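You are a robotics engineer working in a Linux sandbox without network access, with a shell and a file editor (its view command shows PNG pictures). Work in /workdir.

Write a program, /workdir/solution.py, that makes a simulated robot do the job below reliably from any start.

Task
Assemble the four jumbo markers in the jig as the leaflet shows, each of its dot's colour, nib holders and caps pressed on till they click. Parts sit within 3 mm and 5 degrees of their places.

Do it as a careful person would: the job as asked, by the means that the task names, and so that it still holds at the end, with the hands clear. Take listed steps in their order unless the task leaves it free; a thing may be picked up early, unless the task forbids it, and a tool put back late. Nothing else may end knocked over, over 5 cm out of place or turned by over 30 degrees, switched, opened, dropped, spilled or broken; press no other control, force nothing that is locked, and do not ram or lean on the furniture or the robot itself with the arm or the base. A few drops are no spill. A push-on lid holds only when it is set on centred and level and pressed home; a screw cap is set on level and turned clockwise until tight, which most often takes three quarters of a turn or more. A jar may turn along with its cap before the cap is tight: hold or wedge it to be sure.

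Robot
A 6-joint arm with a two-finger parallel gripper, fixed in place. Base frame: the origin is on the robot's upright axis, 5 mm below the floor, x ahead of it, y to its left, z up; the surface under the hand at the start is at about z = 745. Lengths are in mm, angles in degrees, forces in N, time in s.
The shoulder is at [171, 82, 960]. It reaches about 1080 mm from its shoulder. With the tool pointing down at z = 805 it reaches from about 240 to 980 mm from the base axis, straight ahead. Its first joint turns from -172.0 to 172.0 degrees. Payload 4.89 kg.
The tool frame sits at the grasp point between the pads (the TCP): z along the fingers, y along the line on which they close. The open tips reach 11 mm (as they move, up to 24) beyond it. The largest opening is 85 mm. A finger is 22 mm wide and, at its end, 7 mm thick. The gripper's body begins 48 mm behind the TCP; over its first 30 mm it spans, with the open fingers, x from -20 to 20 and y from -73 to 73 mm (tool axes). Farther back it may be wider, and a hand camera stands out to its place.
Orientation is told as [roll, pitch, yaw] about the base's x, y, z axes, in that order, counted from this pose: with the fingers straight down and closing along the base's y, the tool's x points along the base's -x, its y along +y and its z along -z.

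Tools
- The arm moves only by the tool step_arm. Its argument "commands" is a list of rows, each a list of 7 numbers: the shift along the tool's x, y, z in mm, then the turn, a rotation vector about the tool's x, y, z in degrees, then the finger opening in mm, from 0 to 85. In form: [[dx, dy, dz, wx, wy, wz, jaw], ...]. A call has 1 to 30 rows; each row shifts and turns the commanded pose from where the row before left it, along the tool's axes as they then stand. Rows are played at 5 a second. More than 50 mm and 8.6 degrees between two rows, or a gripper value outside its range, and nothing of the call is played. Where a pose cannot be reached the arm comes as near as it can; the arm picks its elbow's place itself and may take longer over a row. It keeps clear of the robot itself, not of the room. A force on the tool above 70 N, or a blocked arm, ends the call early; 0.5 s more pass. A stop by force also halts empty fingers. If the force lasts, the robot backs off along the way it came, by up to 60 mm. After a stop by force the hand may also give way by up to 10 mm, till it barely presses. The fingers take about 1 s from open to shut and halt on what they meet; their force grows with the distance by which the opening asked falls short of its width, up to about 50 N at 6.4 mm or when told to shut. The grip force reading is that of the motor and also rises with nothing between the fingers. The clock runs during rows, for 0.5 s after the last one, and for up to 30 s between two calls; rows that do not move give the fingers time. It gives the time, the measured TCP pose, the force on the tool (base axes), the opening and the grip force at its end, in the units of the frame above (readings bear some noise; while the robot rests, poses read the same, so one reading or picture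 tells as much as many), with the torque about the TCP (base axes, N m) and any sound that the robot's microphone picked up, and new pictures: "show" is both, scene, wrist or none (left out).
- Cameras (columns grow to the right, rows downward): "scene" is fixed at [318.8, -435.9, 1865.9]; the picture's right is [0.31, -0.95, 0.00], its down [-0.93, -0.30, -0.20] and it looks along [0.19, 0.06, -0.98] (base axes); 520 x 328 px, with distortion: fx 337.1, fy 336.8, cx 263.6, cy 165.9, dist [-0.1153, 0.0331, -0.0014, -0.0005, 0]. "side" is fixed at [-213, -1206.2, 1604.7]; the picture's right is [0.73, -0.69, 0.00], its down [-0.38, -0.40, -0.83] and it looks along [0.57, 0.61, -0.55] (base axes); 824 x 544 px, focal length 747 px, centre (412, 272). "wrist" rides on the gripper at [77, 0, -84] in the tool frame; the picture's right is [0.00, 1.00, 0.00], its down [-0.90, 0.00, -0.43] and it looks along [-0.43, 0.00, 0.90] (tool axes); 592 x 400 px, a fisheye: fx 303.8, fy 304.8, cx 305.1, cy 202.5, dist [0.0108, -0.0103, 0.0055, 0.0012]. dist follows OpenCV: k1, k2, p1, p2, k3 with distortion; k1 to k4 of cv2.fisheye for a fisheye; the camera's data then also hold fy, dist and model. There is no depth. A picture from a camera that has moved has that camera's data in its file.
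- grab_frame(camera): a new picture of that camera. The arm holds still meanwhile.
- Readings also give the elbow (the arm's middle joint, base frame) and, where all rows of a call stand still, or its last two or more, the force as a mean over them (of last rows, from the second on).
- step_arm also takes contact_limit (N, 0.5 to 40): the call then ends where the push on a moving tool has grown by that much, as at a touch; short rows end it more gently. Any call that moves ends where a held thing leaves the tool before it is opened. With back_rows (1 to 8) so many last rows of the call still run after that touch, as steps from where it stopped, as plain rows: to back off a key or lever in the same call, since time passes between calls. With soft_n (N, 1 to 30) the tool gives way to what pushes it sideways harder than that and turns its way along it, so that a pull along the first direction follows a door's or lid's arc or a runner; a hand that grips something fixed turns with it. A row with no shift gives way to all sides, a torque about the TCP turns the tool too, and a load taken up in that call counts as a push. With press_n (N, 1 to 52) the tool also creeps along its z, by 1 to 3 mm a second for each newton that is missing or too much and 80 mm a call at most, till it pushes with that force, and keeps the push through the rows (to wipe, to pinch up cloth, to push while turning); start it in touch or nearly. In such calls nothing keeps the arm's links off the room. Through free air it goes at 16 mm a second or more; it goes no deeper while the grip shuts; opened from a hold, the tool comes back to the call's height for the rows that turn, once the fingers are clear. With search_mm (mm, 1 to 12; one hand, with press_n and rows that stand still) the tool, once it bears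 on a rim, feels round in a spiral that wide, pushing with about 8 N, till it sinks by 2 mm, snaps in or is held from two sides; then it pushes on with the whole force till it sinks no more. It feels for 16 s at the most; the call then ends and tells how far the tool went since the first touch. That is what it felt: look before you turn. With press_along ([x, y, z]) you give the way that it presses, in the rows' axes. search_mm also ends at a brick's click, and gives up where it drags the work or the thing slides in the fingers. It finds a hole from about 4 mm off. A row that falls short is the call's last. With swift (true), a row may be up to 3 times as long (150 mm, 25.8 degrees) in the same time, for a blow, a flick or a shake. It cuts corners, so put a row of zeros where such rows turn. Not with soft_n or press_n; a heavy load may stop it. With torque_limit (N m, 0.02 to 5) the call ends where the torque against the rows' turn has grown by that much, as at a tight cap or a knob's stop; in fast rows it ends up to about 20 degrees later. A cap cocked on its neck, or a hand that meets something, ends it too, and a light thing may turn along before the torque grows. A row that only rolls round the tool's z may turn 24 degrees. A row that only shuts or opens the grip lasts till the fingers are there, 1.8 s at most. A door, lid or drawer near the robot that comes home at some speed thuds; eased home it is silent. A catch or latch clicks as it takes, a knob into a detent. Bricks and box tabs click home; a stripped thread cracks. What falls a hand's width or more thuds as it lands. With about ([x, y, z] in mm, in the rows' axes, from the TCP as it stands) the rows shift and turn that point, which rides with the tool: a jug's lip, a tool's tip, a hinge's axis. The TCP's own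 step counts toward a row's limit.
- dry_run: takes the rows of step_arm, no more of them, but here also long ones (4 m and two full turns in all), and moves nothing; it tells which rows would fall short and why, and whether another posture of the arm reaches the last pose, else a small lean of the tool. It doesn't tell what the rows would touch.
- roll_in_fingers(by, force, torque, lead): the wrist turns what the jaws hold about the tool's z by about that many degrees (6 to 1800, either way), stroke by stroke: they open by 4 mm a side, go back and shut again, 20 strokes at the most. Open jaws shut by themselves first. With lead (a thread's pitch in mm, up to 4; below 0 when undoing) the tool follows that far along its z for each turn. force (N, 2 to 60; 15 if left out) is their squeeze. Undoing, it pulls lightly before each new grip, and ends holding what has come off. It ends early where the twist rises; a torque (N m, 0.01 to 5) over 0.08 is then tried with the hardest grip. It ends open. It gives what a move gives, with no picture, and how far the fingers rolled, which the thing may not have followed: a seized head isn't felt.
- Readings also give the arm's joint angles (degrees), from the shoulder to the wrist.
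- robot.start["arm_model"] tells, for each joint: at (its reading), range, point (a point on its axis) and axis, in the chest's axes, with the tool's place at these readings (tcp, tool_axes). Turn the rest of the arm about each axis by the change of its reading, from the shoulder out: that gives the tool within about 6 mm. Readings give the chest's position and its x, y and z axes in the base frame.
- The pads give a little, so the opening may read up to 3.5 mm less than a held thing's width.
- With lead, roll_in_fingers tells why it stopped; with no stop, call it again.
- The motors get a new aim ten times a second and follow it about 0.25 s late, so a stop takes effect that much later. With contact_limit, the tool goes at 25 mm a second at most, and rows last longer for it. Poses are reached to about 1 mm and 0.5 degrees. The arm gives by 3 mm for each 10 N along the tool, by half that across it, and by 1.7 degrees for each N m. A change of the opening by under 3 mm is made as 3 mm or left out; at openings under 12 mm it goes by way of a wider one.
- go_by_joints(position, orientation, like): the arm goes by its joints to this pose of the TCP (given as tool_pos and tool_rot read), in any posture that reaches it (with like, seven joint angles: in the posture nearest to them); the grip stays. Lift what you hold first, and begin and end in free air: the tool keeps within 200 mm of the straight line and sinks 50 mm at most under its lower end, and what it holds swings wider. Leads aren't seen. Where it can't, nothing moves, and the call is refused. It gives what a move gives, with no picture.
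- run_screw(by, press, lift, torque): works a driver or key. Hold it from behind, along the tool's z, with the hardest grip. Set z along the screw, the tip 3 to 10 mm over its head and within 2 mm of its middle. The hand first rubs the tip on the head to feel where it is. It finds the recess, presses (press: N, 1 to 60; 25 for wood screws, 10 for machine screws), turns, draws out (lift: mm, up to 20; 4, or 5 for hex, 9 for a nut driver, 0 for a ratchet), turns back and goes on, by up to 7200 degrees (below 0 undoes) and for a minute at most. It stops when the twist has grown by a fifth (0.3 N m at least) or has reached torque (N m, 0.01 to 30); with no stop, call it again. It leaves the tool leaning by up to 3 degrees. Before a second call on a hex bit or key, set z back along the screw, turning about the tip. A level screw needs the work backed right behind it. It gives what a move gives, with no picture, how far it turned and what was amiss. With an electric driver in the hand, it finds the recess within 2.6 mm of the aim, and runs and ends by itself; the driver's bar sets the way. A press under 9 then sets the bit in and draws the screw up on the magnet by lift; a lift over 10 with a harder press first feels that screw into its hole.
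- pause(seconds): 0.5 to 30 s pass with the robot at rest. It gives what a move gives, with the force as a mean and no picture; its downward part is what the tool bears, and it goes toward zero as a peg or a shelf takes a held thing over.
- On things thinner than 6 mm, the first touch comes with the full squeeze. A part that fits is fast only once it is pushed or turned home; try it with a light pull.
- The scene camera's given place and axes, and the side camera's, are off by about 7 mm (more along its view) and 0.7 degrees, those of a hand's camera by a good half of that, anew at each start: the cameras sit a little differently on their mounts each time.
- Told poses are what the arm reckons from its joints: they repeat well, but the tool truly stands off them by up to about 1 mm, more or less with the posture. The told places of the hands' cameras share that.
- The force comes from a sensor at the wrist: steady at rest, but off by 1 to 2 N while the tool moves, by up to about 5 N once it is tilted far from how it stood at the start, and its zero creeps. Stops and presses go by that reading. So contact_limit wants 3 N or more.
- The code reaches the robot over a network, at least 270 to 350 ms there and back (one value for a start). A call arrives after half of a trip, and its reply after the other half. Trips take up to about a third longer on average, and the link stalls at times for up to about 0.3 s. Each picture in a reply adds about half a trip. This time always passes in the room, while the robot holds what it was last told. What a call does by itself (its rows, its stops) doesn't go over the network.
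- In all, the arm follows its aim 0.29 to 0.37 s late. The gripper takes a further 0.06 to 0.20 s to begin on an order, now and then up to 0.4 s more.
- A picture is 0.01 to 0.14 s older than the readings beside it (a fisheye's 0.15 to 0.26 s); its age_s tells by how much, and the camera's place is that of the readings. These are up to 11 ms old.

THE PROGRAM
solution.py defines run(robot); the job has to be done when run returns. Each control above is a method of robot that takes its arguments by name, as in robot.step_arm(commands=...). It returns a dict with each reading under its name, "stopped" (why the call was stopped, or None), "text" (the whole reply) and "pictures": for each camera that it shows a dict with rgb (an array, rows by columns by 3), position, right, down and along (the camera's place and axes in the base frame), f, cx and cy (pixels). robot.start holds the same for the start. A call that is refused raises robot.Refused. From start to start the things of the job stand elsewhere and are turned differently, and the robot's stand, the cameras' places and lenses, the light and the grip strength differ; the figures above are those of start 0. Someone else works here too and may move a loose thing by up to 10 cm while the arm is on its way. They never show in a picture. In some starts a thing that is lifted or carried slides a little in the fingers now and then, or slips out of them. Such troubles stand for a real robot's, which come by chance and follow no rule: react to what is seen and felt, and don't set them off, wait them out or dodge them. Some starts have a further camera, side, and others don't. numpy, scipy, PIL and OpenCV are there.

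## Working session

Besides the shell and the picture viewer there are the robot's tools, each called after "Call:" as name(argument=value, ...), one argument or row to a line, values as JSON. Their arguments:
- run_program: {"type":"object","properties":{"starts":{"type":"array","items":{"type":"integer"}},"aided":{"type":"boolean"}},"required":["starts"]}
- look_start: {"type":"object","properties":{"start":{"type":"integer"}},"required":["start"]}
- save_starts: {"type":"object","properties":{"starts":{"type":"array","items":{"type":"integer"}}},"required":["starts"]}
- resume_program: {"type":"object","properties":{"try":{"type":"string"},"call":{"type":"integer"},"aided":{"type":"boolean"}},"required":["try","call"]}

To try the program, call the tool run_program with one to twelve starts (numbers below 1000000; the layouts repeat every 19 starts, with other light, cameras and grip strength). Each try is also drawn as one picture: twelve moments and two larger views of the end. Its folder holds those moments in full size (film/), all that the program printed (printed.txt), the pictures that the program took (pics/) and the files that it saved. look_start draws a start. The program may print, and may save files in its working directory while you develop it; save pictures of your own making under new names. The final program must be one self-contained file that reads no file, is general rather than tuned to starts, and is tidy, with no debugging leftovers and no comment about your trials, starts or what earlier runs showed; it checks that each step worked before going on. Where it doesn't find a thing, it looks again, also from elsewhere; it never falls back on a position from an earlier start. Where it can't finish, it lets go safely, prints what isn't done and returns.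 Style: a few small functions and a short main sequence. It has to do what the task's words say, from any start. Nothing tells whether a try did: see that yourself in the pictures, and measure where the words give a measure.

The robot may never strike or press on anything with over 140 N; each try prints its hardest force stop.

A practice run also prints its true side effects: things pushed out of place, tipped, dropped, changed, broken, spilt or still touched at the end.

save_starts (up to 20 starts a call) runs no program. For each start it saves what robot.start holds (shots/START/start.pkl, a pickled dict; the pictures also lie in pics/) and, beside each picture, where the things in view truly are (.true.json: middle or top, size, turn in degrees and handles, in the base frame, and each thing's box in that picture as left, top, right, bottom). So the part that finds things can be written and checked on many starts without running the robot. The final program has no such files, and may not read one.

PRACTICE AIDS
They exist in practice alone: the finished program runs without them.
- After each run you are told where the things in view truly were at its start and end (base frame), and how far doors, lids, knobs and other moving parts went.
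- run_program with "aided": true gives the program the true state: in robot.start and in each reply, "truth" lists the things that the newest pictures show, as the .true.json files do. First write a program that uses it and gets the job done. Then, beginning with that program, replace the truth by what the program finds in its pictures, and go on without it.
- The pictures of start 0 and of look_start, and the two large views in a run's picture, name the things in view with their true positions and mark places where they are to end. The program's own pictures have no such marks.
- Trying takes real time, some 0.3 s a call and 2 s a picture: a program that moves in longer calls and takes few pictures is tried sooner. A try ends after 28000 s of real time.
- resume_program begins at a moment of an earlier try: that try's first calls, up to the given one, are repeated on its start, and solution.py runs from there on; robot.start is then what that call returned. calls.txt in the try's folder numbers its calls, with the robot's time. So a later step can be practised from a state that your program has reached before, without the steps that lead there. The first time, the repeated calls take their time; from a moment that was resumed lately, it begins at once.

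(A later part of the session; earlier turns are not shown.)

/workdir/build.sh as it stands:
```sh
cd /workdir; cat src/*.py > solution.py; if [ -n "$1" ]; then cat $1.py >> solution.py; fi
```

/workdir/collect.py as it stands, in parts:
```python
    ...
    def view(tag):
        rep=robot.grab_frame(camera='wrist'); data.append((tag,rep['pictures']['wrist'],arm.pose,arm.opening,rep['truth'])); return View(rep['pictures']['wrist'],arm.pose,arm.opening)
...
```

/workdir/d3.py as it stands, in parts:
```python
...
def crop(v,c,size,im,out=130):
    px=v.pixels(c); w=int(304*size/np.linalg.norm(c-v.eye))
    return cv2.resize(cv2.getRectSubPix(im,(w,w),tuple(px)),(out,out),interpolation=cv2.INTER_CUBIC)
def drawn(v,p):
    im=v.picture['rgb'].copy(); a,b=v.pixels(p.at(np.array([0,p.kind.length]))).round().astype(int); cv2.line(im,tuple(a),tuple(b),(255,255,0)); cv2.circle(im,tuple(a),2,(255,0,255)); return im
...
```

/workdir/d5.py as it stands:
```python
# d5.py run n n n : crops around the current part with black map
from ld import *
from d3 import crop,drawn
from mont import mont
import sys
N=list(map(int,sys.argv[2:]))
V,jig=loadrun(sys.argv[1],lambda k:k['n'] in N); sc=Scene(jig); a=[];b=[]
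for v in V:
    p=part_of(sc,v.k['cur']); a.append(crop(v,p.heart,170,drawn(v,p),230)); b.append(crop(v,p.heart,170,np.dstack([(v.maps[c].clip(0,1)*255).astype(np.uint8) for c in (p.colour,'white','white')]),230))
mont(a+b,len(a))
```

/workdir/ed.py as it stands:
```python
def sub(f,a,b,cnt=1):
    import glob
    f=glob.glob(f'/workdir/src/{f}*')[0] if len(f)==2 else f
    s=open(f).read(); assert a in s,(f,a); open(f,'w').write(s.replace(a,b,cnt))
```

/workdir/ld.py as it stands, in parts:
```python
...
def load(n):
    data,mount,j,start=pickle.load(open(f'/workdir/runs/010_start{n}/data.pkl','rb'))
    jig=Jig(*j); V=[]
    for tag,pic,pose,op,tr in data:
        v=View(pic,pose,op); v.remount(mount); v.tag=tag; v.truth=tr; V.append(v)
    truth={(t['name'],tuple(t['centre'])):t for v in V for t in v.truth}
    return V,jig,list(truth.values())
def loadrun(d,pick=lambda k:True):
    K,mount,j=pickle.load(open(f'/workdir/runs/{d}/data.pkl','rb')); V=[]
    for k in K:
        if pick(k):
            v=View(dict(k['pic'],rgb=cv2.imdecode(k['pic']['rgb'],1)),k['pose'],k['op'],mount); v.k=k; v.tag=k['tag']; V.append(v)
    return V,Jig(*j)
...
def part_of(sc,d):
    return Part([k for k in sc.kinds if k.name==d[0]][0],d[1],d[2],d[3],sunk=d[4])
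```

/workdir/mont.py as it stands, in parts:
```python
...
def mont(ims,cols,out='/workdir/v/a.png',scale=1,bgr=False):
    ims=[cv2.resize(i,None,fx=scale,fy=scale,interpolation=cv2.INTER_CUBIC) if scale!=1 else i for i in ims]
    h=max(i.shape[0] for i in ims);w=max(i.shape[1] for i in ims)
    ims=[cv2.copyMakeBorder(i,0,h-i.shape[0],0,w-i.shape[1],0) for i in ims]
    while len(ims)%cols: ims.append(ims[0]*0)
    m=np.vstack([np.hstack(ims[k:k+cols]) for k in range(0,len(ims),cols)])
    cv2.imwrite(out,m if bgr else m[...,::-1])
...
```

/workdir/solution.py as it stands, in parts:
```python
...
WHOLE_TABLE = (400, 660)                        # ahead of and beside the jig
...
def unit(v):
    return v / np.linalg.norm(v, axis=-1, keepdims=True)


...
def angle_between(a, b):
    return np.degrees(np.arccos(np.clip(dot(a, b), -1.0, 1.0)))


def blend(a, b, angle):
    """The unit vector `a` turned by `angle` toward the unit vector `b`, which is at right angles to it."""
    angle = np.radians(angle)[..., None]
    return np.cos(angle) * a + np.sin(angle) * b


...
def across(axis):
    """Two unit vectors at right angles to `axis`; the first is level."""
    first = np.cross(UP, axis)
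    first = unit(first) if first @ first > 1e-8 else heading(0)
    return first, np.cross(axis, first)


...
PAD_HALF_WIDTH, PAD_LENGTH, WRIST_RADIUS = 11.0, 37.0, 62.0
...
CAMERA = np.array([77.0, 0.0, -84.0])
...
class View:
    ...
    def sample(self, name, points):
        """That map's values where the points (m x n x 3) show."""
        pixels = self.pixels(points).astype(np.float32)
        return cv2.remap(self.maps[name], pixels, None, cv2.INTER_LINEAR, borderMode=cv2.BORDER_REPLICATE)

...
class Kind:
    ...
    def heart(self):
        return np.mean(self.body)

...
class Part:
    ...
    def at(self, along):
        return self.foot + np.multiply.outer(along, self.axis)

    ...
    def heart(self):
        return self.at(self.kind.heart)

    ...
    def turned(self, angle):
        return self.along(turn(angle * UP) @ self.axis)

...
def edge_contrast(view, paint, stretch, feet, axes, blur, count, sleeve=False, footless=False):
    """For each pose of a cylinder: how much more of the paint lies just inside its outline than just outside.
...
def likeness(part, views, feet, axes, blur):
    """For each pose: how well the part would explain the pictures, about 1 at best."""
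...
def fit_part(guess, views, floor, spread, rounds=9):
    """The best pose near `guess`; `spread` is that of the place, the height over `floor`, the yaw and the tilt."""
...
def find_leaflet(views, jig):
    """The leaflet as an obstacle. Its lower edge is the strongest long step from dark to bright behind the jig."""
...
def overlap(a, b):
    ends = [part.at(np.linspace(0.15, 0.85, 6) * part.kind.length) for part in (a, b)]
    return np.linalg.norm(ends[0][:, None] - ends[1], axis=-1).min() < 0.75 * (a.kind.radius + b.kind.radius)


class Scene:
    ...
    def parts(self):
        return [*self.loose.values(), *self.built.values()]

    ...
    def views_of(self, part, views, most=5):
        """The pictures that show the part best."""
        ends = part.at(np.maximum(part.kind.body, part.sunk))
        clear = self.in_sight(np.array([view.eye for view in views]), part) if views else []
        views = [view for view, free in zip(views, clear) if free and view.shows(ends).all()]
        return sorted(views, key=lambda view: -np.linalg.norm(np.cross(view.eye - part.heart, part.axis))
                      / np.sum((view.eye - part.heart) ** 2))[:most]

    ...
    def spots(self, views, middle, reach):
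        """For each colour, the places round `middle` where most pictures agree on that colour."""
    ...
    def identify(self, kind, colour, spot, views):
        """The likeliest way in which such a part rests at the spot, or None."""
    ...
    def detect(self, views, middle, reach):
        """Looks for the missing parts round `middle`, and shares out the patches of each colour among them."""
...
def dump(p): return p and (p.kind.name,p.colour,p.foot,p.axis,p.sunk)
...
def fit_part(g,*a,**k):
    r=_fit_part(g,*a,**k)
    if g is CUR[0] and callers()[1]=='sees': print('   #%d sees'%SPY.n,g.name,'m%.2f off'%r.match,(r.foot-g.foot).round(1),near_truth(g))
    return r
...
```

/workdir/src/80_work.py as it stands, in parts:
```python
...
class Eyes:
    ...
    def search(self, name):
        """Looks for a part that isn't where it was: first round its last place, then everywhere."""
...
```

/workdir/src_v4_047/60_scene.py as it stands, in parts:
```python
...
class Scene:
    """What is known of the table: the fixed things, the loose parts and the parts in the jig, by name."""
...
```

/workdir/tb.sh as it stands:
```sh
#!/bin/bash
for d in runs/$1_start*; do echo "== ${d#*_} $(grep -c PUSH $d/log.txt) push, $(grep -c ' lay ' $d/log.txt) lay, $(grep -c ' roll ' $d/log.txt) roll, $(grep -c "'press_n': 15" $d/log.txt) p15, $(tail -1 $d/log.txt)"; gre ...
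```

```bash
cd /workdir; cp -r src src_v5_050; ./tb.sh 050 | sed 's/a move was cut short (stopped in row [0-9]*: the held thing left[^;]*;[^;]*;/SLIP;/g' | cut -c1-300; grep -n -i "force" runs/050_start101/log.txt | grep -v "push on\|contact_limit" | cut -c1-250 | head
```

```text
== start100 8 push, 0 lay, 0 roll, 7 p15, END calls 431 pics 87 clock 1120.2 real 826 cpu 66
SLIP;#391 SEARCH green cap;
== start101 8 push, 1 lay, 0 roll, 0 p15, END calls 460 pics 96 clock 1233.6 real 882 cpu 73
the green nib holder may have been moved;#316 SEARCH green nib holder;
== start102 8 push, 2 lay, 1 roll, 4 p15, END calls 485 pics 95 clock 1284.8 real 919 cpu 76

== start91 5 push, 1 lay, 0 roll, 0 p15, END calls 422 pics 93 clock 1125.9 real 821 cpu 68

== start92 8 push, 2 lay, 0 roll, 3 p15, END calls 468 pics 99 clock 1207.4 real 884 cpu 73
the red cap may have been moved;FORGET red cap;#402 SEARCH red cap;
== start93 8 push, 4 lay, 0 roll, 0 p15, END calls 528 pics 109 clock 1392.4 real 997 cpu 74
SLIP;#131 SEARCH blue barrel;
== start94 8 push, 0 lay, 0 roll, 1 p15, END calls 429 pics 83 clock 1120.1 real 829 cpu 68

== start95 8 push, 2 lay, 0 roll, 0 p15, END calls 499 pics 111 clock 1325.7 real 947 cpu 78
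#59 SEARCH black nib holder;#69 SEARCH black nib holder;the green cap may have been moved;#456 SEARCH green cap;
== start96 8 push, 2 lay, 0 roll, 0 p15, END calls 462 pics 94 clock 1174.7 real 866 cpu 71

== start97 8 push, 2 lay, 0 roll, 7 p15, END calls 474 pics 96 clock 1245.5 real 902 cpu 71
FORGET red barrel;#59 SEARCH red barrel;
== start98 8 push, 3 lay, 0 roll, 0 p15, END calls 472 pics 100 clock 1256.4 real 909 cpu 75

== start99 8 push, 2 lay, 0 roll, 0 p15, END calls 517 pics 111 clock 1365.5 real 990 cpu 82
SLIP;#109 SEARCH black barrel;a move was cut short (None);
193:    #348 t931 7 {'press_n': 44.08} pos [680.7, -332.8, 873.0] F [-1.0, -0.3, 3.5] op 18.0 stopped in row 4: the force on the tool passed its limit at 80 N (the readings are from after the stop); the commanded pose is now the measured one snap 
```

```bash
cd /workdir && sed -n 184,197p runs/050_start101/log.txt | cut -c1-150; echo; grep -n -B8 -A6 "cut short (None)" runs/050_start99/log.txt | cut -c1-170; echo; head -12 runs/050_start95/log.txt | cut -c1-200; grep -h "found" runs/050_start95/log.txt | cut -c1-150
```

```text
    #336 t902 7 {'press_n': 14.38} pos [665.0, -322.6, 852.8] F [-1.4, -1.9, 13.5] op 25.6   
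    #337 t904 7 {'press_n': 11.38} pos [665.3, -322.6, 852.9] F [-3.3, -1.6, 11.7] op 25.6   
    #338 t907 7 {'press_n': 1.38} pos [665.1, -322.7, 854.4] F [-2.0, -1.5, 2.3] op 25.6   
  #340 PUSH green nib holder 874.6
    #343 t919 2 {'contact_limit': 5} pos [680.1, -332.0, 882.2] F [-0.2, -0.1, 1.1] op 19.6 stopped in row 2: the force on the tool changed by as much
    #344 t921 7 {'press_n': 12.08} pos [679.9, -332.2, 880.2] F [-0.3, 0.3, 11.3] op 19.6   
    #345 t924 7 {'press_n': 20.08} pos [679.9, -332.3, 878.2] F [0.3, 0.4, 19.5] op 20.4   
    #346 t926 7 {'press_n': 28.08} pos [680.2, -332.1, 877.2] F [-0.5, 0.1, 27.5] op 20.8   
    #347 t929 7 {'press_n': 36.08} pos [680.7, -332.7, 876.7] F [-2.5, 1.9, 36.6] op 19.6   
    #348 t931 7 {'press_n': 44.08} pos [680.7, -332.8, 873.0] F [-1.0, -0.3, 3.5] op 18.0 stopped in row 4: the force on the tool passed its limit at 
    #349 t933 7 {'press_n': 2.08} pos [680.9, -332.7, 873.2] F [-1.2, -0.7, 2.5] op 18.0   
   pushed True
#351 t937 FIT blue cap
   hollow blue cap [-0.99  0.15  0.  ] 1.05

47-   hollow red barrel [ 0. -1.  0.] -0.14
48-   hollow red barrel [-0.  1. -0.] 0.03
49-  #142 inspect red barrel m0.36 at [618.4 187.1 746.3] ax [-0.  1. -0.]  2 
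50-  #142 take red barrel slant 60 w 23.9 open 37.9 cost 4
51-   hover 1 m0.28 moved 3.2 
52-   hover 3 m0.26 moved 3.3 
53-    #146 t381 1 {'contact_limit': 8} pos [619.5, 203.6, 763.5] F [0.5, 0.7, 0.2] op 38.4   
54-   held 23.6
55:a move was cut short (None)
56-  #150 RECOVER 23.1
57-  #152 lay red barrel [618. 178. 746.]
58-    #155 t406 1 {'contact_limit': 5} pos [619.7, 203.5, 764.1] F [-0.8, 1.8, 3.3] op 23.1   
59-#157 t409 FIT red barrel
60-   hollow red barrel [0.06 1.   0.  ] 0.41
61-   hollow red barrel [-0.06 -1.   -0.  ] 0.07

#39 t80 jig [ 571.6 -324.2  782.8] yaw -3.8 scale 1.014 table 745.3 ('green', 'red', 'blue', 'black') mount [ 1.6 -1.8 -1.7 -0.1  0.1  0.2] 
 missing [] weak {}
  #43 inspect black nib holder m0.77 at [ 767.6 -710.7  757.1] ax [0.67 0.74 0.  ]  2 
  #43 take black nib holder slant 90 w 50.7 open 64.7 cost 32
   hover 1 m0.59 moved 0.2 
   hover 3 m0.71 moved 0.0 
    #47 t121 1 {'contact_limit': 8} pos [761.8, -705.5, 770.2] F [0.5, -0.6, 0.2] op 65.1   
   held 50.8
  #49 lay black nib holder [ 339. -509.  757.]
    #51 t131 1 {'contact_limit': 5} pos [345.7, -522.1, 772.4] F [0.7, 0.2, 2.4] op 50.8   
  #59 SEARCH black nib holder
   found black nib holder m0.49 at [ 436.  -463.3  757.1] ax [-0.18 -0.98  0.  ] 
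   found black nib holder m0.49 at [ 436.  -463.3  757.1] ax [-0.18 -0.98  0.  ] 
   found black nib holder m0.78 at [ 336.5 -539.9  756.4] ax [ 0.86 -0.39 -0.33] 
   found green cap m0.92 at [ 519.9 -318.3  756.5] ax [0.51 0.86 0.  ] 
```

```bash
cd /workdir && sed -n 20,70p runs/050_start99/log.txt | cut -c1-150 | grep -v "^    #"; python3 - <<'E'
import pickle
K=pickle.load(open('runs/050_start99/data.pkl','rb'))[0]
print([(k['n'],k['tag']) for k in K if 108<k['n']<170])
E
cat mont.py; cat ld.py | head -40
```

```text
   #96 sees green barrel m0.77 off [ 1.7 -0.6 -0.8] 
#96 t247 FIT black barrel
  #100 inspect black barrel m0.39 at [748.1 -43.7 776.1] ax [0. 0. 1.]  2 
  #100 take black barrel slant 0 w 23.9 open 37.9 cost 0
   hover 1 m0.34 moved 0.8 
   hover 3 m0.37 moved 0.2 
   held 24.0
a move was cut short (stopped in row 12: the held thing left the tool; the commanded pose is now the measured one)
  #107 RECOVER 0.0
#109 t278 FIT blue barrel
  #109 SEARCH black barrel
   found black barrel m0.53 at [ 683.1 -274.9  746.3] ax [ 0.5  -0.86  0.  ] 
  #119 inspect blue barrel m0.82 at [ 517.7 -145.7  776.1] ax [-0.  0.  1.]  2 
  #119 take blue barrel slant 0 w 23.9 open 37.9 cost 0
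   hover 1 m0.54 moved 0.4 
   hover 3 m0.73 moved 0.1 
   held 24.0
  #127 insert blue barrel [ 570.5 -305.2  802. ]
   #133 sees blue barrel m0.82 off [ 1.6 -0.6 -0.8] 
#133 t340 FIT red barrel
   hollow red barrel [ 0. -1.  0.] -0.14
   hollow red barrel [-0.  1. -0.] 0.03
  #142 inspect red barrel m0.36 at [618.4 187.1 746.3] ax [-0.  1. -0.]  2 
  #142 take red barrel slant 60 w 23.9 open 37.9 cost 4
   hover 1 m0.28 moved 3.2 
   hover 3 m0.26 moved 3.3 
   held 23.6
a move was cut short (None)
  #150 RECOVER 23.1
  #152 lay red barrel [618. 178. 746.]
#157 t409 FIT red barrel
   hollow red barrel [0.06 1.   0.  ] 0.41
   hollow red barrel [-0.06 -1.   -0.  ] 0.07
  #170 inspect red barrel m0.96 at [618.1 162.3 746.3] ax [0.06 1.   0.  ]  2 
  #170 take red barrel slant 60 w 23.9 open 37.9 cost 4
   hover 1 m0.94 moved 0.9 
   hover 3 m0.94 moved 0.8 
   held 23.6
  #179 insert red barrel [ 550.6 -354.   801.7]
   #184 sees red barrel m0.78 off [ 2.2 -1.  -2. ] 
[(111, 'search'), (113, 'search'), (115, 'search'), (117, 'close_views'), (119, 'close_views'), (121, 'take'), (133, 'sees'), (135, 'close_views'), (137, 'close_views'), (139, 'close_views'), (142, 'close_views'), (144, 'take'), (159, 'close_views'), (161, 'close_views'), (163, 'close_views'), (165, 'close_views'), (167, 'close_views')]
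import sys,cv2,numpy as np
def mont(ims,cols,out='/workdir/v/a.png',scale=1,bgr=False):
    ims=[cv2.resize(i,None,fx=scale,fy=scale,interpolation=cv2.INTER_CUBIC) if scale!=1 else i for i in ims]
    h=max(i.shape[0] for i in ims);w=max(i.shape[1] for i in ims)
    ims=[cv2.copyMakeBorder(i,0,h-i.shape[0],0,w-i.shape[1],0) for i in ims]
    while len(ims)%cols: ims.append(ims[0]*0)
    m=np.vstack([np.hstack(ims[k:k+cols]) for k in range(0,len(ims),cols)])
    cv2.imwrite(out,m if bgr else m[...,::-1])
if __name__=='__main__':
    mont([cv2.imread(f) for f in sys.argv[3:]],int(sys.argv[1]),scale=float(sys.argv[2]),bgr=True)
from solution import *
import pickle
def load(n):
    data,mount,j,start=pickle.load(open(f'/workdir/runs/010_start{n}/data.pkl','rb'))
    jig=Jig(*j); V=[]
    for tag,pic,pose,op,tr in data:
        v=View(pic,pose,op); v.remount(mount); v.tag=tag; v.truth=tr; V.append(v)
    truth={(t['name'],tuple(t['centre'])):t for v in V for t in v.truth}
    return V,jig,list(truth.values())
def loadrun(d,pick=lambda k:True):
    K,mount,j=pickle.load(open(f'/workdir/runs/{d}/data.pkl','rb')); V=[]
    for k in K:
        if pick(k):
            v=View(dict(k['pic'],rgb=cv2.imdecode(k['pic']['rgb'],1)),k['pose'],k['op'],mount); v.k=k; v.tag=k['tag']; V.append(v)
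    return V,Jig(*j)
def truth_parts(sc,truth):
    """loose parts by truth, axis from tilt only for upright; colours unknown"""
    return truth
def part_of(sc,d):
    return Part([k for k in sc.kinds if k.name==d[0]][0],d[1],d[2],d[3],sunk=d[4])
```

```bash
cd /workdir && export OMP_NUM_THREADS=1 OPENBLAS_NUM_THREADS=1; python3 d5.py 050_start99 135 137 139 142 144; sed -n 140,150p runs/050_start99/calls.txt
```

```text
140 365.5 s step_arm
141 367.5 s step_arm
142 368.8 s step_arm
143 376.2 s step_arm
144 377.4 s step_arm
145 378.8 s step_arm
146 381.3 s step_arm
147 383.1 s step_arm
148 384.5 s step_arm
149 391.6 s step_arm
150 393.0 s step_arm
```

View /workdir/v/a.png

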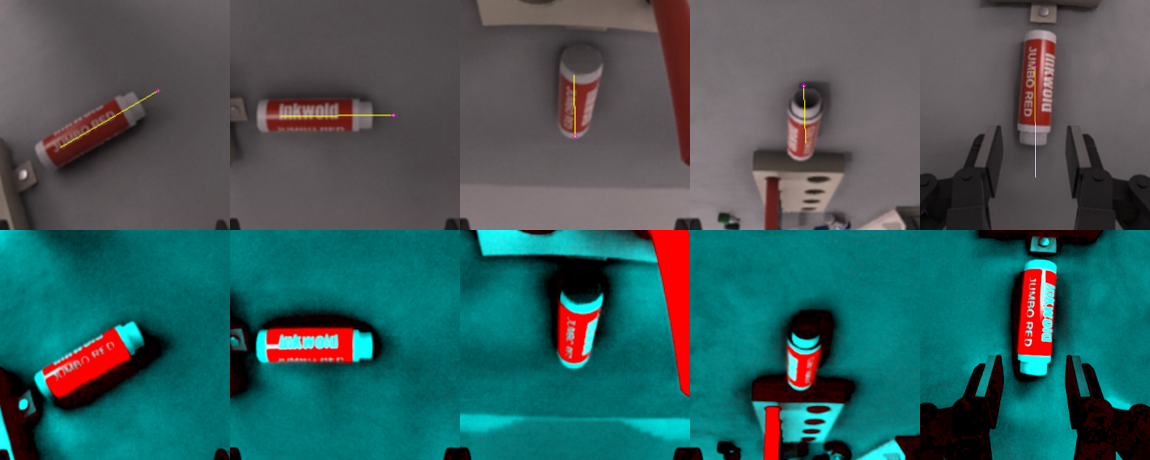

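```bash
cd /workdir && ls runs/050_start99 | head; ls *.py | tr '\n' ' '; grep -h " inspect " runs/04[47]_*/log.txt runs/050_*/log.txt | awk '{for(i=1;i<=NF;i++) if($i ~ /^m[01]\./){m=substr($i,2); if(m<0.5) print}}' | cut -c1-110; python3 - <<'E'
import pickle
L=pickle.load(open('lay.pk','rb')); print(L[4][:3], L[4][3][0])
E
```

```text
calls.txt
data.pkl
film
film.png
log.txt
pics
printed.txt
solution.py
b1.py base.py c1.py cal0.py collect.py d1.py d2.py d3.py d4.py d5.py dev.py e1.py e2.py e3.py e4.py e5.py e6.py ed.py exp.py exp2body.py expbody.py exphead.py h1.py i0.py i1.py ld.py m1.py m2.py m3.py mont.py o1.py o2.py o3.py o4.py o5.py o6.py p1.py pk.py r1.py r2.py r3.py s1.py s2.py s3.py s4.py s5.py solution.py st1.py t1.py t2.py t3.py tr.py   #104 inspect black barrel m0.40 at [ 546.2 -109.6  787.4] ax [0. 0. 1.]  2 
  #122 inspect green barrel m0.46 at [721.7 -91.  787.4] ax [-0. -0.  1.]  2 
  #160 inspect blue barrel m0.46 at [744.4  65.1 787.4] ax [0. 0. 1.]  2 
  #82 inspect black barrel m0.43 at [860.5 162.7 793.2] ax [ 0. -0.  1.]  2 
  #100 inspect green barrel m0.44 at [554.5 173.7 793.2] ax [-0.  0.  1.]  2 
  #62 inspect green barrel m0.46 at [ 718.9 -150.   780.3] ax [-0. -0.  1.]  2 
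  #98 inspect black barrel m0.38 at [ 780.7 -208.1  780.3] ax [-0.  0.  1.]  2 
  #65 inspect green barrel m0.46 at [603.8 191.3 792.5] ax [-0.  0.  1.]  2 
  #43 inspect black cap m0.49 at [718.5 -11.5 756.8] ax [ 0.93  0.37 -0.  ]  2 
  #140 inspect green barrel m0.44 at [722.7  35.5 787.8] ax [0. 0. 1.]  2 
  #162 inspect black cap m0.48 at [718.3 -11.5 756.8] ax [0.94 0.35 0.  ]  2 
  #177 inspect black barrel m0.40 at [ 322.8 -321.8  782.4] ax [0. 0. 1.]  2 
  #48 inspect black barrel m0.38 at [686.8 121.  787. ] ax [0. 0. 1.]  2 
  #86 inspect black barrel m0.43 at [ 545.9 -110.5  787.6] ax [ 0. -0.  1.]  2 
  #122 inspect black barrel m0.36 at [177.7 640.8 778.9] ax [ 0. -0.  1.]  2 
  #105 inspect black barrel m0.33 at [725.3 142.2 784.6] ax [-0.  0.  1.]  2 
  #103 inspect black barrel m0.47 at [743.6 -15.6 793. ] ax [ 0. -0.  1.]  2 
  #80 inspect black barrel m0.44 at [748.3 -43.1 776.1] ax [0. 0. 1.]  2 
  #109 inspect black barrel m0.30 at [931.6  42.6 784.3] ax [ 0. -0.  1.]  2 
  #150 inspect black barrel m0.41 at [745.6 -86.6 784.3] ax [0. 0. 1.]  2 
  #87 inspect black barrel m0.35 at [ 647.  -156.4  784.1] ax [0. 0. 1.]  2 
  #113 inspect black barrel m0.36 at [ 647.  -156.4  784.1] ax [ 0. -0.  1.]  2 
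  #143 inspect green barrel m0.46 at [ 467.4 -609.2  793. ] ax [ 0. -0.  1.]  2 
  #66 inspect green barrel m0.46 at [708.1 -23.5 776.3] ax [-0.  0.  1.]  2 
  #86 inspect black barrel m0.48 at [ 761.7 -364.2  776.3] ax [ 0. -0.  1.]  2 
  #81 inspect black barrel m0.40 at [672.7 218.8 778.6] ax [-0.  0.  1.]  2 
  #98 inspect black barrel m0.45 at [ 781.5 -207.7  780.7] ax [-0. -0.  1.]  2 
  #108 inspect black barrel m0.34 at [932.   42.4 784.6] ax [ 0. -0.  1.]  2 
  #159 inspect black barrel m0.36 at [745.4 -86.2 784.5] ax [-0.  0.  1.]  2 
  #65 inspect green barrel m0.48 at [603.6 191.1 792. ] ax [-0.  0.  1.]  2 
  #85 inspect black barrel m0.48 at [ 502.  -148.9  792. ] ax [-0.  0.  1.]  2 
  #43 inspect black cap m0.37 at [718.9 -11.5 757. ] ax [ 0.94  0.33 -0.  ]  2 
  #179 inspect black barrel m0.43 at [ 322.8 -321.3  782. ] ax [0. 0. 1.]  2 
  #48 inspect black barrel m0.44 at [687.2 121.  787. ] ax [ 0. -0.  1.]  2 
  #105 inspect black barrel m0.46 at [ 546.5 -110.9  787.9] ax [-0. -0.  1.]  2 
  #122 inspect black barrel m0.36 at [178.5 641.1 779. ] ax [-0. -0.  1.]  2 
  #115 inspect black barrel m0.37 at [724.5 142.5 784.6] ax [-0.  0.  1.]  2 
  #100 inspect black barrel m0.39 at [748.1 -43.7 776.1] ax [0. 0. 1.]  2 
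  #142 inspect red barrel m0.36 at [618.4 187.1 746.3] ax [-0.  1. -0.]  2 
(array([ 544.47086872, -329.61108699,  784.        ]), np.float64(-3.740992498219896), np.float64(1.0020516451791468)) {'name': 'ink core', 'centre': [578.0, 10.0, 784.0], 'size': [14.0, 14.0, 90.0], 'yaw': -94.0, 'tilt': 0, 'foot_top_z': [738.0, 829.0], 'box': [175, 230, 186, 239]}
```

```bash
cd /workdir && export OMP_NUM_THREADS=1 OPENBLAS_NUM_THREADS=1; cat > d6.py <<'E'
# d6.py run:n,n run:n ...
from ld import *
from d3 import crop,drawn
from mont import mont
import sys
a=[];b=[]
for s in sys.argv[1:]:
    r,N=s.split(':'); N=list(map(int,N.split(',')))
    V,jig=loadrun(r,lambda k:k['n'] in N); sc=Scene(jig)
    for v in V:
        p=part_of(sc,v.k['cur']); a.append(crop(v,p.heart,130,drawn(v,p),200)); b.append(crop(v,p.heart,130,np.dstack([(v.maps[c].clip(0,1)*255).astype(np.uint8) for c in (p.colour,'white','white')]),200))
mont(a+b,len(a))
E
python3 d6.py 047_start82:107,109 044_start78:103,105 050_start92:41,43; grep -l "black barrel m0.33" runs/*/log.txt
```

```text
runs/012_start3/log.txt
runs/044_start78/log.txt
```

View /workdir/v/a.png

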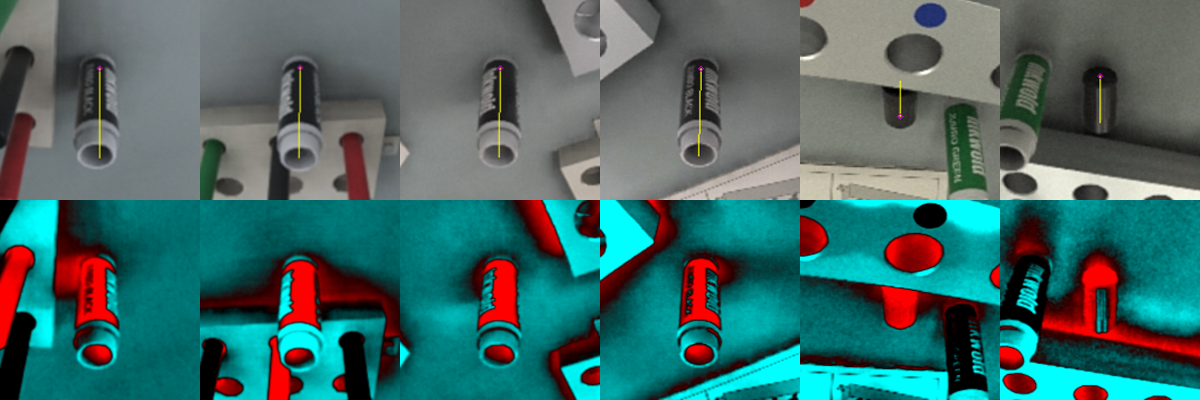

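```bash
cd /workdir && grep -h "weak" runs/037_*/log.txt runs/04[47]_*/log.txt runs/050_*/log.txt | python3 -c "
import sys,re,collections
D=collections.defaultdict(list); n=0
for l in sys.stdin:
    n+=1
    if 'missing []' not in l: print(l)
    for k,v in eval(l.split('weak')[1]).items(): D[k].append(v)
print(n)
for k in D: print(k,sorted(D[k]))
"; grep -h " sees " runs/037_*/log.txt runs/04[47]_*/log.txt runs/050_*/log.txt | python3 -c "
import sys,re,collections
D=collections.defaultdict(list)
for l in sys.stdin:
    m=re.search(r'sees (.*) m([-0-9.]+)',l); D[m[1]].append(float(m[2]))
for k in D: print(k,len(D[k]),sorted(D[k])[:7])
"; cat e2.py | head -30
```

```text
 missing [('barrel', 'black')] weak {'green barrel': 0.55}

48
green barrel [0.44, 0.45, 0.46, 0.46, 0.48, 0.49, 0.49, 0.53, 0.53, 0.54, 0.55]
black barrel [0.31, 0.33, 0.34, 0.36, 0.37, 0.39, 0.43, 0.45, 0.46, 0.46, 0.47, 0.47, 0.48, 0.5, 0.5, 0.5, 0.5, 0.51, 0.51, 0.52, 0.53, 0.54, 0.54, 0.55, 0.55]
black nib holder [0.55]
blue barrel [0.46, 0.47, 0.54, 0.55]
black ink core [0.52, 0.54, 0.54]
red barrel [0.33, 0.47, 0.53]
black cap [0.51]
green nib holder [0.54]
green barrel 48 [0.5, 0.54, 0.54, 0.55, 0.55, 0.57, 0.58]
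blue barrel 48 [0.5, 0.51, 0.52, 0.54, 0.56, 0.56, 0.6]
red barrel 54 [0.01, 0.02, 0.03, 0.03, 0.04, 0.04, 0.53]
black barrel 48 [0.56, 0.57, 0.59, 0.6, 0.61, 0.61, 0.63]
blue ink core 48 [0.74, 0.8, 0.8, 0.87, 0.89, 0.9, 0.91]
black ink core 50 [0.2, 0.25, 0.81, 0.81, 0.81, 0.83, 0.84]
red ink core 48 [0.98, 0.98, 0.99, 0.99, 0.99, 0.99, 0.99]
green ink core 48 [0.52, 0.61, 0.68, 0.7, 0.75, 0.76, 0.77]
blue cap 54 [0.74, 0.74, 0.75, 0.76, 0.78, 0.78, 0.79]
black cap 54 [0.64, 0.68, 0.69, 0.7, 0.7, 0.7, 0.71]
green cap 54 [0.18, 0.18, 0.67, 0.7, 0.7, 0.71, 0.71]
red cap 55 [0.78, 0.79, 0.79, 0.79, 0.79, 0.79, 0.79]
blue nib holder 4 [0.13, 0.15, 0.81, 0.86]
green nib holder 14 [0.22, 0.22, 0.22, 0.22, 0.22, 0.23, 0.23]
red nib holder 4 [0.15, 0.16, 0.91, 0.91]
black nib holder 1 [0.85]
from e1 import *
for n in map(int,sys.argv[1:]):
    V,jig,T=load(n); P=parts_of(V,jig,T); V=[v for v in V if v.tag!='near']
    sc=Scene(jig); t0=time.time(); L=find_leaflet(V,jig); sc.tall+=L
    sc.detect(V,jig.middle,(400,650)); print(n,time.time()-t0); sc.add_rack(); o=''
    for p in P:
        f=sc.loose.get(p.name); m=p.kind.length/2
        o+='%s %s; '%(p.name,'MISSING' if f is None else '%.2f e%.1f'%(f.match,np.linalg.norm(f.at(m)-p.at(m))))
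    print(o)
```

```bash
cd /workdir && export OMP_NUM_THREADS=1 OPENBLAS_NUM_THREADS=1; ./build.sh; mkdir -p reg; cat > e7.py <<'E'
# e7.py TAG K N : detection regression on saved surveys -> reg/TAG_K.pk  (true merits, best false merits)
from ld import *
import solution, sys, glob, time, re, os
tag,K,N=sys.argv[1],int(sys.argv[2]),int(sys.argv[3])
runs=sorted(os.path.basename(d) for r in ('037','044','047','050') for d in glob.glob(f'runs/{r}_*'))[K::N]; out={}
for r in runs:
    n0=int(re.match(r'#(\d+)',[l for l in open(f'runs/{r}/log.txt') if ' jig ' in l][0])[1])
    V,jig=loadrun(r,lambda k:k['n']<=n0 and k['tag']!='find_jig'); sc=Scene(jig); sc.tall+=find_leaflet(V,jig)
    C=[]; f=sc.identify
    def g(*a):
        p=f(*a); C.append(p); return p
    sc.identify=g; solution.LEAST_MATCH=0.15; t0=time.process_time(); sc.detect(V,jig.middle,WHOLE_TABLE)
    out[r]=dict(t=time.process_time()-t0,P={n:(p.at(p.kind.length/2),p.axis,p.merit,max([(q.merit,any(overlap(q,o) for o in sc.parts())) for q in C if q and q.name==n and not any(overlap(q,o) for o in sc.parts() if o.colour==p.colour)],default=(0,0))) for n,p in sc.loose.items()})
pickle.dump(out,open(f'reg/{tag}_{K}.pk','wb'))
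E
cat > e7s.py <<'E'
import pickle,sys,glob,numpy as np,collections
def ld(t): return {k:v for f in glob.glob(f'reg/{t}_*.pk') for k,v in pickle.load(open(f,'rb')).items()}
A=ld(sys.argv[1]); D=collections.defaultdict(list)
for r,d in A.items():
    if len(d['P'])<16: print(r,'MISSING')
    for n,p in d['P'].items(): D[n].append(p)
print(len(A),'time',np.mean([d['t'] for d in A.values()]))
for n in sorted(D,key=lambda n:n.split()[-1]):
    m=np.sort([p[2] for p in D[n]]); print('%-17s'%n,m[:3].round(2),'med %.2f'%np.median(m),'false',np.sort([p[3][0] for p in D[n]])[-3:].round(2))
if len(sys.argv)>2:
    B=ld(sys.argv[2])
    for r in A:
        for n,p in A[r]['P'].items():
            q=B[r]['P'].get(n)
            if q and (np.linalg.norm(p[0]-q[0])>4 or (p[1]@q[1] if 'cap' not in n else abs(p[1]@q[1]))<0.9): print(r,n,p[0].round(),p[1].round(1),'%.2f'%p[2],'was',q[0].round(),q[1].round(1),'%.2f'%q[2])
E
(python3 e7.py base 0 2 & python3 e7.py base 1 2; wait); python3 e7s.py base
```

```text
48 time 13.80046306177084
black barrel      [0.24 0.31 0.33] med 0.55 false [0.31 0.32 0.33]
blue barrel       [0.45 0.46 0.53] med 0.74 false [0.26 0.27 0.27]
red barrel        [0.3  0.47 0.53] med 0.76 false [0.19 0.21 0.26]
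green barrel      [0.43 0.45 0.45] med 0.66 false [0.   0.19 0.29]
black cap         [0.51 0.61 0.64] med 0.76 false [0.3  0.31 0.31]
blue cap          [0.86 0.86 0.86] med 0.96 false [0.18 0.2  0.25]
red cap           [0.81 0.84 0.86] med 0.98 false [0.24 0.26 0.27]
green cap         [0.68 0.72 0.74] med 0.88 false [0.18 0.19 0.19]
black ink core    [0.58 0.58 0.59] med 0.77 false [0.43 0.43 0.44]
blue ink core     [0.97 0.98 0.98] med 1.06 false [0.31 0.31 0.35]
red ink core      [0.77 0.89 0.89] med 1.01 false [0.3  0.3  0.31]
green ink core    [0.67 0.73 0.77] med 0.94 false [0.26 0.26 0.26]
black nib holder  [0.55 0.58 0.59] med 0.75 false [0.3  0.3  0.32]
blue nib holder   [0.61 0.68 0.68] med 0.88 false [0.15 0.16 0.17]
red nib holder    [0.71 0.79 0.79] med 0.92 false [0.18 0.19 0.22]
green nib holder  [0.54 0.58 0.59] med 0.78 false [0.   0.15 0.24]
```

```bash
cd /workdir && export OMP_NUM_THREADS=1 OPENBLAS_NUM_THREADS=1; cat > e8.py <<'E'
# terms of the barrel likeness at true poses, weakest runs
from ld import *
import solution,glob,re
A={k:v for f in glob.glob('reg/base_*.pk') for k,v in pickle.load(open(f,'rb')).items()}
W=sorted((p[2],r,n) for r in A for n,p in A[r]['P'].items() if 'barrel' in n)[:14]
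for m,r,n in W:
    n0=int(re.match(r'#(\d+)',[l for l in open(f'runs/{r}/log.txt') if ' jig ' in l][0])[1])
    V,jig=loadrun(r,lambda k:k['n']<=n0 and k['tag']!='find_jig'); sc=Scene(jig); k=sc.kinds[0]; c,a=A[r]['P'][n][:2]
    p=Part(k,n.split()[0],c-a*k.length/2,a); S=sc.views_of(p,V); F,X=p.foot[None],a[None]
    def shade(v):
        ring=k.mouth[1]*blend(*across(a),np.arange(0,360,20)); rim,ins=(v.sample('light',(p.at(k.length)+s*ring)[None])+0.02 for s in (0.88,0.4)); return np.log(rim/ins).mean()
    print(r,n,'%.2f'%m,a.round(1),'body',[round(float(edge_contrast(v,p.colour,(*k.body,k.radius),F,X,0,6,True)[0]),2) for v in S],'white %.2f'%np.mean([edge_contrast(v,'white',w,F,X,0,3,footless=True) for v in S for w in k.white]),'mouth',[round(float(shade(v)),2) for v in S],'ang',[int(angle_between(unit(v.eye-p.heart),a)) for v in S])
E
python3 e8.py
```

```text
037_start57 black barrel 0.24 [-0.  0. -1.] body [0.4, 0.32, 0.52, 0.34, 0.39] white -0.07 mouth [0.2, 0.14, -0.13, 0.33, 0.37] ang [134, 129, 124, 138, 142]
050_start99 red barrel 0.30 [-0.1 -1.   0. ] body [0.17, 0.25, 0.24, 0.18, 0.16] white 0.22 mouth [0.05, 0.06, 0.08, 0.05, 0.0] ang [90, 76, 63, 87, 101]
047_start79 black barrel 0.31 [-0. -0.  1.] body [0.03, 0.33, 0.16, 0.21, 0.29] white 0.18 mouth [0.32, 0.03, 0.17, 0.62, 0.67] ang [41, 57, 39, 26, 45]
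047_start82 black barrel 0.33 [-0. -0.  1.] body [0.45, 0.3, 0.22, 0.18, 0.08] white 0.14 mouth [-0.01, 0.37, 0.68, 1.1, 0.37] ang [63, 36, 24, 19, 13]
050_start93 black barrel 0.35 [0. 0. 1.] body [0.3, 0.06] white 0.27 mouth [0.87, 1.26] ang [27, 13]
044_start74 black barrel 0.36 [-0.  0.  1.] body [0.52, 0.18] white 0.03 mouth [0.84, 1.28] ang [28, 13]
037_start67 black barrel 0.37 [0. 0. 1.] body [0.49, 0.52, 0.35, 0.03] white 0.05 mouth [1.03, 0.79, 1.09, 1.09] ang [42, 37, 27, 9]
050_start98 black barrel 0.39 [-0. -0.  1.] body [0.18, 0.41, 0.34, 0.27, 0.2] white 0.19 mouth [0.68, 0.09, 0.11, -0.0, 0.73] ang [39, 52, 56, 38, 27]
050_start101 black barrel 0.42 [ 0. -0.  1.] body [0.5, 0.44, 0.09, 0.13, 0.04] white 0.30 mouth [0.15, 0.66, 0.91, 1.41, 0.63] ang [63, 36, 23, 19, 14]
044_start69 green barrel 0.43 [-0.  0.  1.] body [0.62, 0.47, 0.29, 0.25] white 0.04 mouth [0.18, 0.49, 1.13, 0.73] ang [63, 42, 20, 19]
050_start99 green barrel 0.45 [ 0. -0.  1.] body [0.39, 0.39, 0.22, 0.33, 0.48] white 0.15 mouth [0.67, 0.86, 1.28, 0.7, 0.11] ang [32, 32, 25, 33, 48]
044_start75 green barrel 0.45 [-0. -0.  1.] body [0.4, 0.27, 0.38, 0.18, 0.34] white 0.22 mouth [0.68, 0.97, 0.79, 1.39, 0.64] ang [33, 27, 24, 20, 35]
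037_start61 green barrel 0.45 [-0.  0.  1.] body [0.47, 0.45, 0.29, 0.19, 0.43] white 0.14 mouth [0.6, 0.89, 1.35, 1.36, 0.9] ang [32, 33, 25, 17, 26]
037_start65 blue barrel 0.45 [-0. -0.  1.] body [0.54, 0.13] white 0.19 mouth [0.76, 1.01] ang [24, 9]
```

```bash
cd /workdir && export OMP_NUM_THREADS=1 OPENBLAS_NUM_THREADS=1; cat > d7.py <<'E'
from ld import *
from d3 import crop,drawn
from mont import mont
import glob,re,sys
A={k:v for f in glob.glob(f'reg/{sys.argv[1]}_*.pk') for k,v in pickle.load(open(f,'rb')).items()}; ims=[]
for s in sys.argv[2:]:
    r,n=s.split(':')
    n0=int(re.match(r'#(\d+)',[l for l in open(f'runs/{r}/log.txt') if ' jig ' in l][0])[1])
    V,jig=loadrun(r,lambda k:k['n']<=n0 and k['tag']!='find_jig'); sc=Scene(jig); k=[k for k in sc.kinds if k.name in n][0]; c,a=A[r]['P'][n][:2]; print(c)
    p=Part(k,n.split()[0],c-a*k.length/2,a); S=sc.views_of(p,V)
    ims+=([crop(v,p.heart,80,drawn(v,p),200) for v in S]+[np.zeros((200,200,3),np.uint8)]*5)[:5]
mont(ims,5)
E
python3 d7.py base "037_start57:black barrel" "047_start79:black barrel"; grep "black barrel" runs/037_start57/log.txt | head -5 | cut -c1-140
```

```text
[ 544.69142931 -115.51698376  787.53210147]
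[743.32364704 -14.25931781 792.95862999]
#108 t295 FIT black barrel
  #112 inspect black barrel m0.54 at [ 546.9 -111.6  788.2] ax [-0.03  0.03  1.  ]  2 
  #112 take black barrel slant 0 w 24.5 open 38.5 cost 1
  #120 insert black barrel [ 600.8 -246.1  813.4]
the black barrel doesn't go in
```

View /workdir/v/a.png

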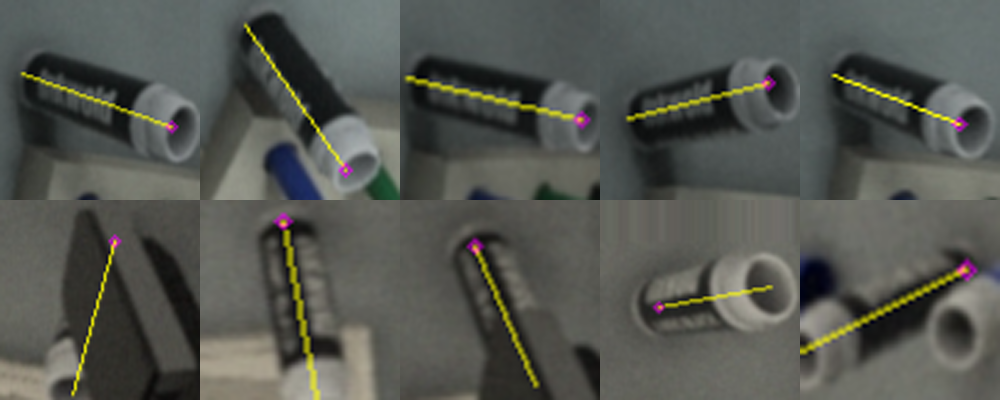

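```bash
cd /workdir && export OMP_NUM_THREADS=1 OPENBLAS_NUM_THREADS=1; cat > e9.py <<'E'
from ld import *
import solution,re,sys
r,col,kn=sys.argv[1:4]; at=np.array(list(map(float,sys.argv[4:6])))
n0=int(re.match(r'#(\d+)',[l for l in open(f'runs/{r}/log.txt') if ' jig ' in l][0])[1])
V,jig=loadrun(r,lambda k:k['n']<=n0 and k['tag']!='find_jig'); sc=Scene(jig); sc.tall+=find_leaflet(V,jig)
S=sc.spots(V,jig.middle,WHOLE_TABLE)[col]; f=solution.fit_part
def g(a,v,*x,**k):
    p=f(a,v,*x,**k); print('  ',k,len(v),p.leaning,p.heart.round(),p.axis.round(2),'%.2f'%p.match); return p
solution.fit_part=g
for s in S:
    if np.linalg.norm(s[:2]-at)<50: print(s); sc.identify(sc.kinds[int(kn)],col,s,V)
E
python3 e9.py 037_start57 black 0 547 -110; python3 e9.py 050_start99 red 0 616 161
```

```text
[ 564.63320676 -111.18453149  789.65259522]
   {'rounds': 4} 5 False [ 562. -107.  782.] [-0.  0.  1.] 0.23
   {'rounds': 6} 5 False [ 562. -107.  782.] [-0.  0.  1.] 0.23
   {'rounds': 4} 5 False [ 566. -103.  757.] [0.99 0.13 0.  ] 0.17
   {'rounds': 4} 5 False [ 545. -115.  793.] [-0.  0. -1.] 0.30
   {'rounds': 6} 5 False [ 545. -116.  793.] [-0.  0. -1.] 0.34
[619.6786367  178.68061474 779.31122107]
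   {'rounds': 4} 5 False [611. 163. 771.] [-0.  0.  1.] 0.23
   {'rounds': 6} 5 False [611. 163. 771.] [-0.  0.  1.] 0.23
   {'rounds': 4} 5 False [620. 185. 746.] [-0.07 -1.    0.  ] 0.26
   {'rounds': 6} 5 False [618. 183. 746.] [-0.07 -1.    0.  ] 0.33
   {'rounds': 6} 5 False [618. 182. 746.] [0.1  0.99 0.  ] 0.18
   {'rounds': 4} 5 False [617. 174. 782.] [-0. -0. -1.] 0.23
   {'rounds': 6} 5 False [617. 174. 782.] [-0. -0. -1.] 0.24
```

```bash
cd /workdir && export OMP_NUM_THREADS=1 OPENBLAS_NUM_THREADS=1; python3 - <<'E'
from ed import sub
sub('30', '''        ray = (points - self.tool[0]) @ self.tool[1] - CAMERA
        for x in (PAD_HALF_WIDTH + 2, -PAD_HALF_WIDTH):
            share = (x - CAMERA[0]) / np.minimum(ray[..., 0], -1e-6)
            y, z = share * ray[..., 1], CAMERA[2] + share * ray[..., 2]
''', '''        eye, ray = (self.eye - self.tool[0]) @ self.tool[1], (points - self.eye) @ self.tool[1]
        for x in (PAD_HALF_WIDTH + 2, -PAD_HALF_WIDTH):
            share = (x - eye[0]) / np.minimum(ray[..., 0], -1e-6)
            y, z = eye[1] + share * ray[..., 1], eye[2] + share * ray[..., 2]
''')
sub('50', '''    Of a sleeve the ends are hidden, so that only the near halves of its rims show.
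''', '''    A sleeve bears lettering, and its ends are hidden, so that only the near halves of its rims show.
''')
sub('50', '''    inside = view.sample(paint, points - min(margin, 0.7 * radius) * normals)
''', '''    depths = min(margin, 0.7 * radius) + np.array([0, 2.5, 5] if sleeve else [0])
    inside = np.max([view.sample(paint, points - depth * normals) for depth in depths], 0)
''')
sub('50', '''def hollowness(part, views):''', '''def slid(part, views):
    """The part shifted lengthwise over the table to where it fits the pictures best."""
    feet = part.foot + np.outer(np.linspace(-0.4, 0.4, 51) * part.kind.length, part.axis * [1, 1, 0])
    return replace(part, foot=feet[likeness(part, views, feet, part.axis + 0 * feet, blur=1).argmax()])


def hollowness(part, views):''')
sub('60', '''            spread = (10, 4, 180, 25) if guess.leaning else (6, 0, 180, 0)
            if shown and (rough := fit_part(guess, shown, floor, spread, rounds=4)).match > 0.2:
''', '''            spread = (10, 4, 180, 25) if guess.leaning else (2 + kind.length / 10, 0, 180, 0)
            if shown and (rough := fit_part(guess, shown, floor, spread, rounds=5)).match > 0.2:
''')
sub('60', '''                found += [fit_part(rough.turned(angle), shown, floor, np.minimum(spread, [2, 2, 8, 8]), rounds=6)
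                          for angle in turns]
''', '''                starts = [slid(rough.turned(angle), shown) for angle in turns]
                found += [fit_part(start, shown, floor, np.minimum(spread, [2, 2, 8, 8]), rounds=6) for start in starts]
''')
E
./build.sh; awk 'length>120' solution.py; (python3 e7.py v1 0 2 & python3 e7.py v1 1 2; wait); python3 e7s.py v1 base
```

```text
48 time 18.37160323302083
black barrel      [0.46 0.49 0.51] med 0.81 false [0.49 0.5  0.5 ]
blue barrel       [0.53 0.58 0.59] med 0.92 false [0.55 0.58 0.58]
red barrel        [0.65 0.7  0.73] med 0.92 false [0.35 0.36 0.37]
green barrel      [0.6  0.62 0.62] med 0.88 false [0.39 0.4  0.43]
black cap         [0.51 0.61 0.64] med 0.76 false [0.3  0.31 0.31]
blue cap          [0.86 0.87 0.89] med 0.96 false [0.19 0.25 0.33]
red cap           [0.81 0.82 0.86] med 0.98 false [0.24 0.25 0.29]
green cap         [0.68 0.72 0.74] med 0.88 false [0.18 0.19 0.24]
black ink core    [0.58 0.58 0.59] med 0.77 false [0.31 0.33 0.38]
blue ink core     [0.97 0.98 0.98] med 1.06 false [0.29 0.31 0.31]
red ink core      [0.77 0.89 0.89] med 1.01 false [0.3  0.31 0.34]
green ink core    [0.67 0.73 0.77] med 0.94 false [0.26 0.26 0.26]
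black nib holder  [0.51 0.52 0.58] med 0.75 false [0.3  0.32 0.37]
blue nib holder   [0.66 0.69 0.69] med 0.88 false [0.18 0.18 0.28]
red nib holder    [0.71 0.79 0.79] med 0.92 false [0.17 0.18 0.19]
green nib holder  [0.54 0.59 0.59] med 0.78 false [0.   0.19 0.24]
037_start57 black barrel [ 545. -109.  788.] [-0.  0.  1.] 0.88 was [ 545. -116.  788.] [-0.  0. -1.] 0.24
037_start65 blue barrel [709.   8. 785.] [-0.  0.  1.] 0.53 was [520. -36. 785.] [-0. -0.  1.] 0.45
050_start91 blue barrel [ 554. -100.  761.] [-0.4 -0.9  0. ] 1.02 was [558. -91. 761.] [0.4 0.9 0. ] 0.79
050_start99 red barrel [615. 163. 746.] [0.1 1.  0. ] 1.07 was [618. 178. 746.] [-0.1 -1.   0. ] 0.30/workdir/solution.py:656: RuntimeWarning: divide by zero encountered in log
  light = np.log(np.ma.median(layers, 0) + 0.05)
```

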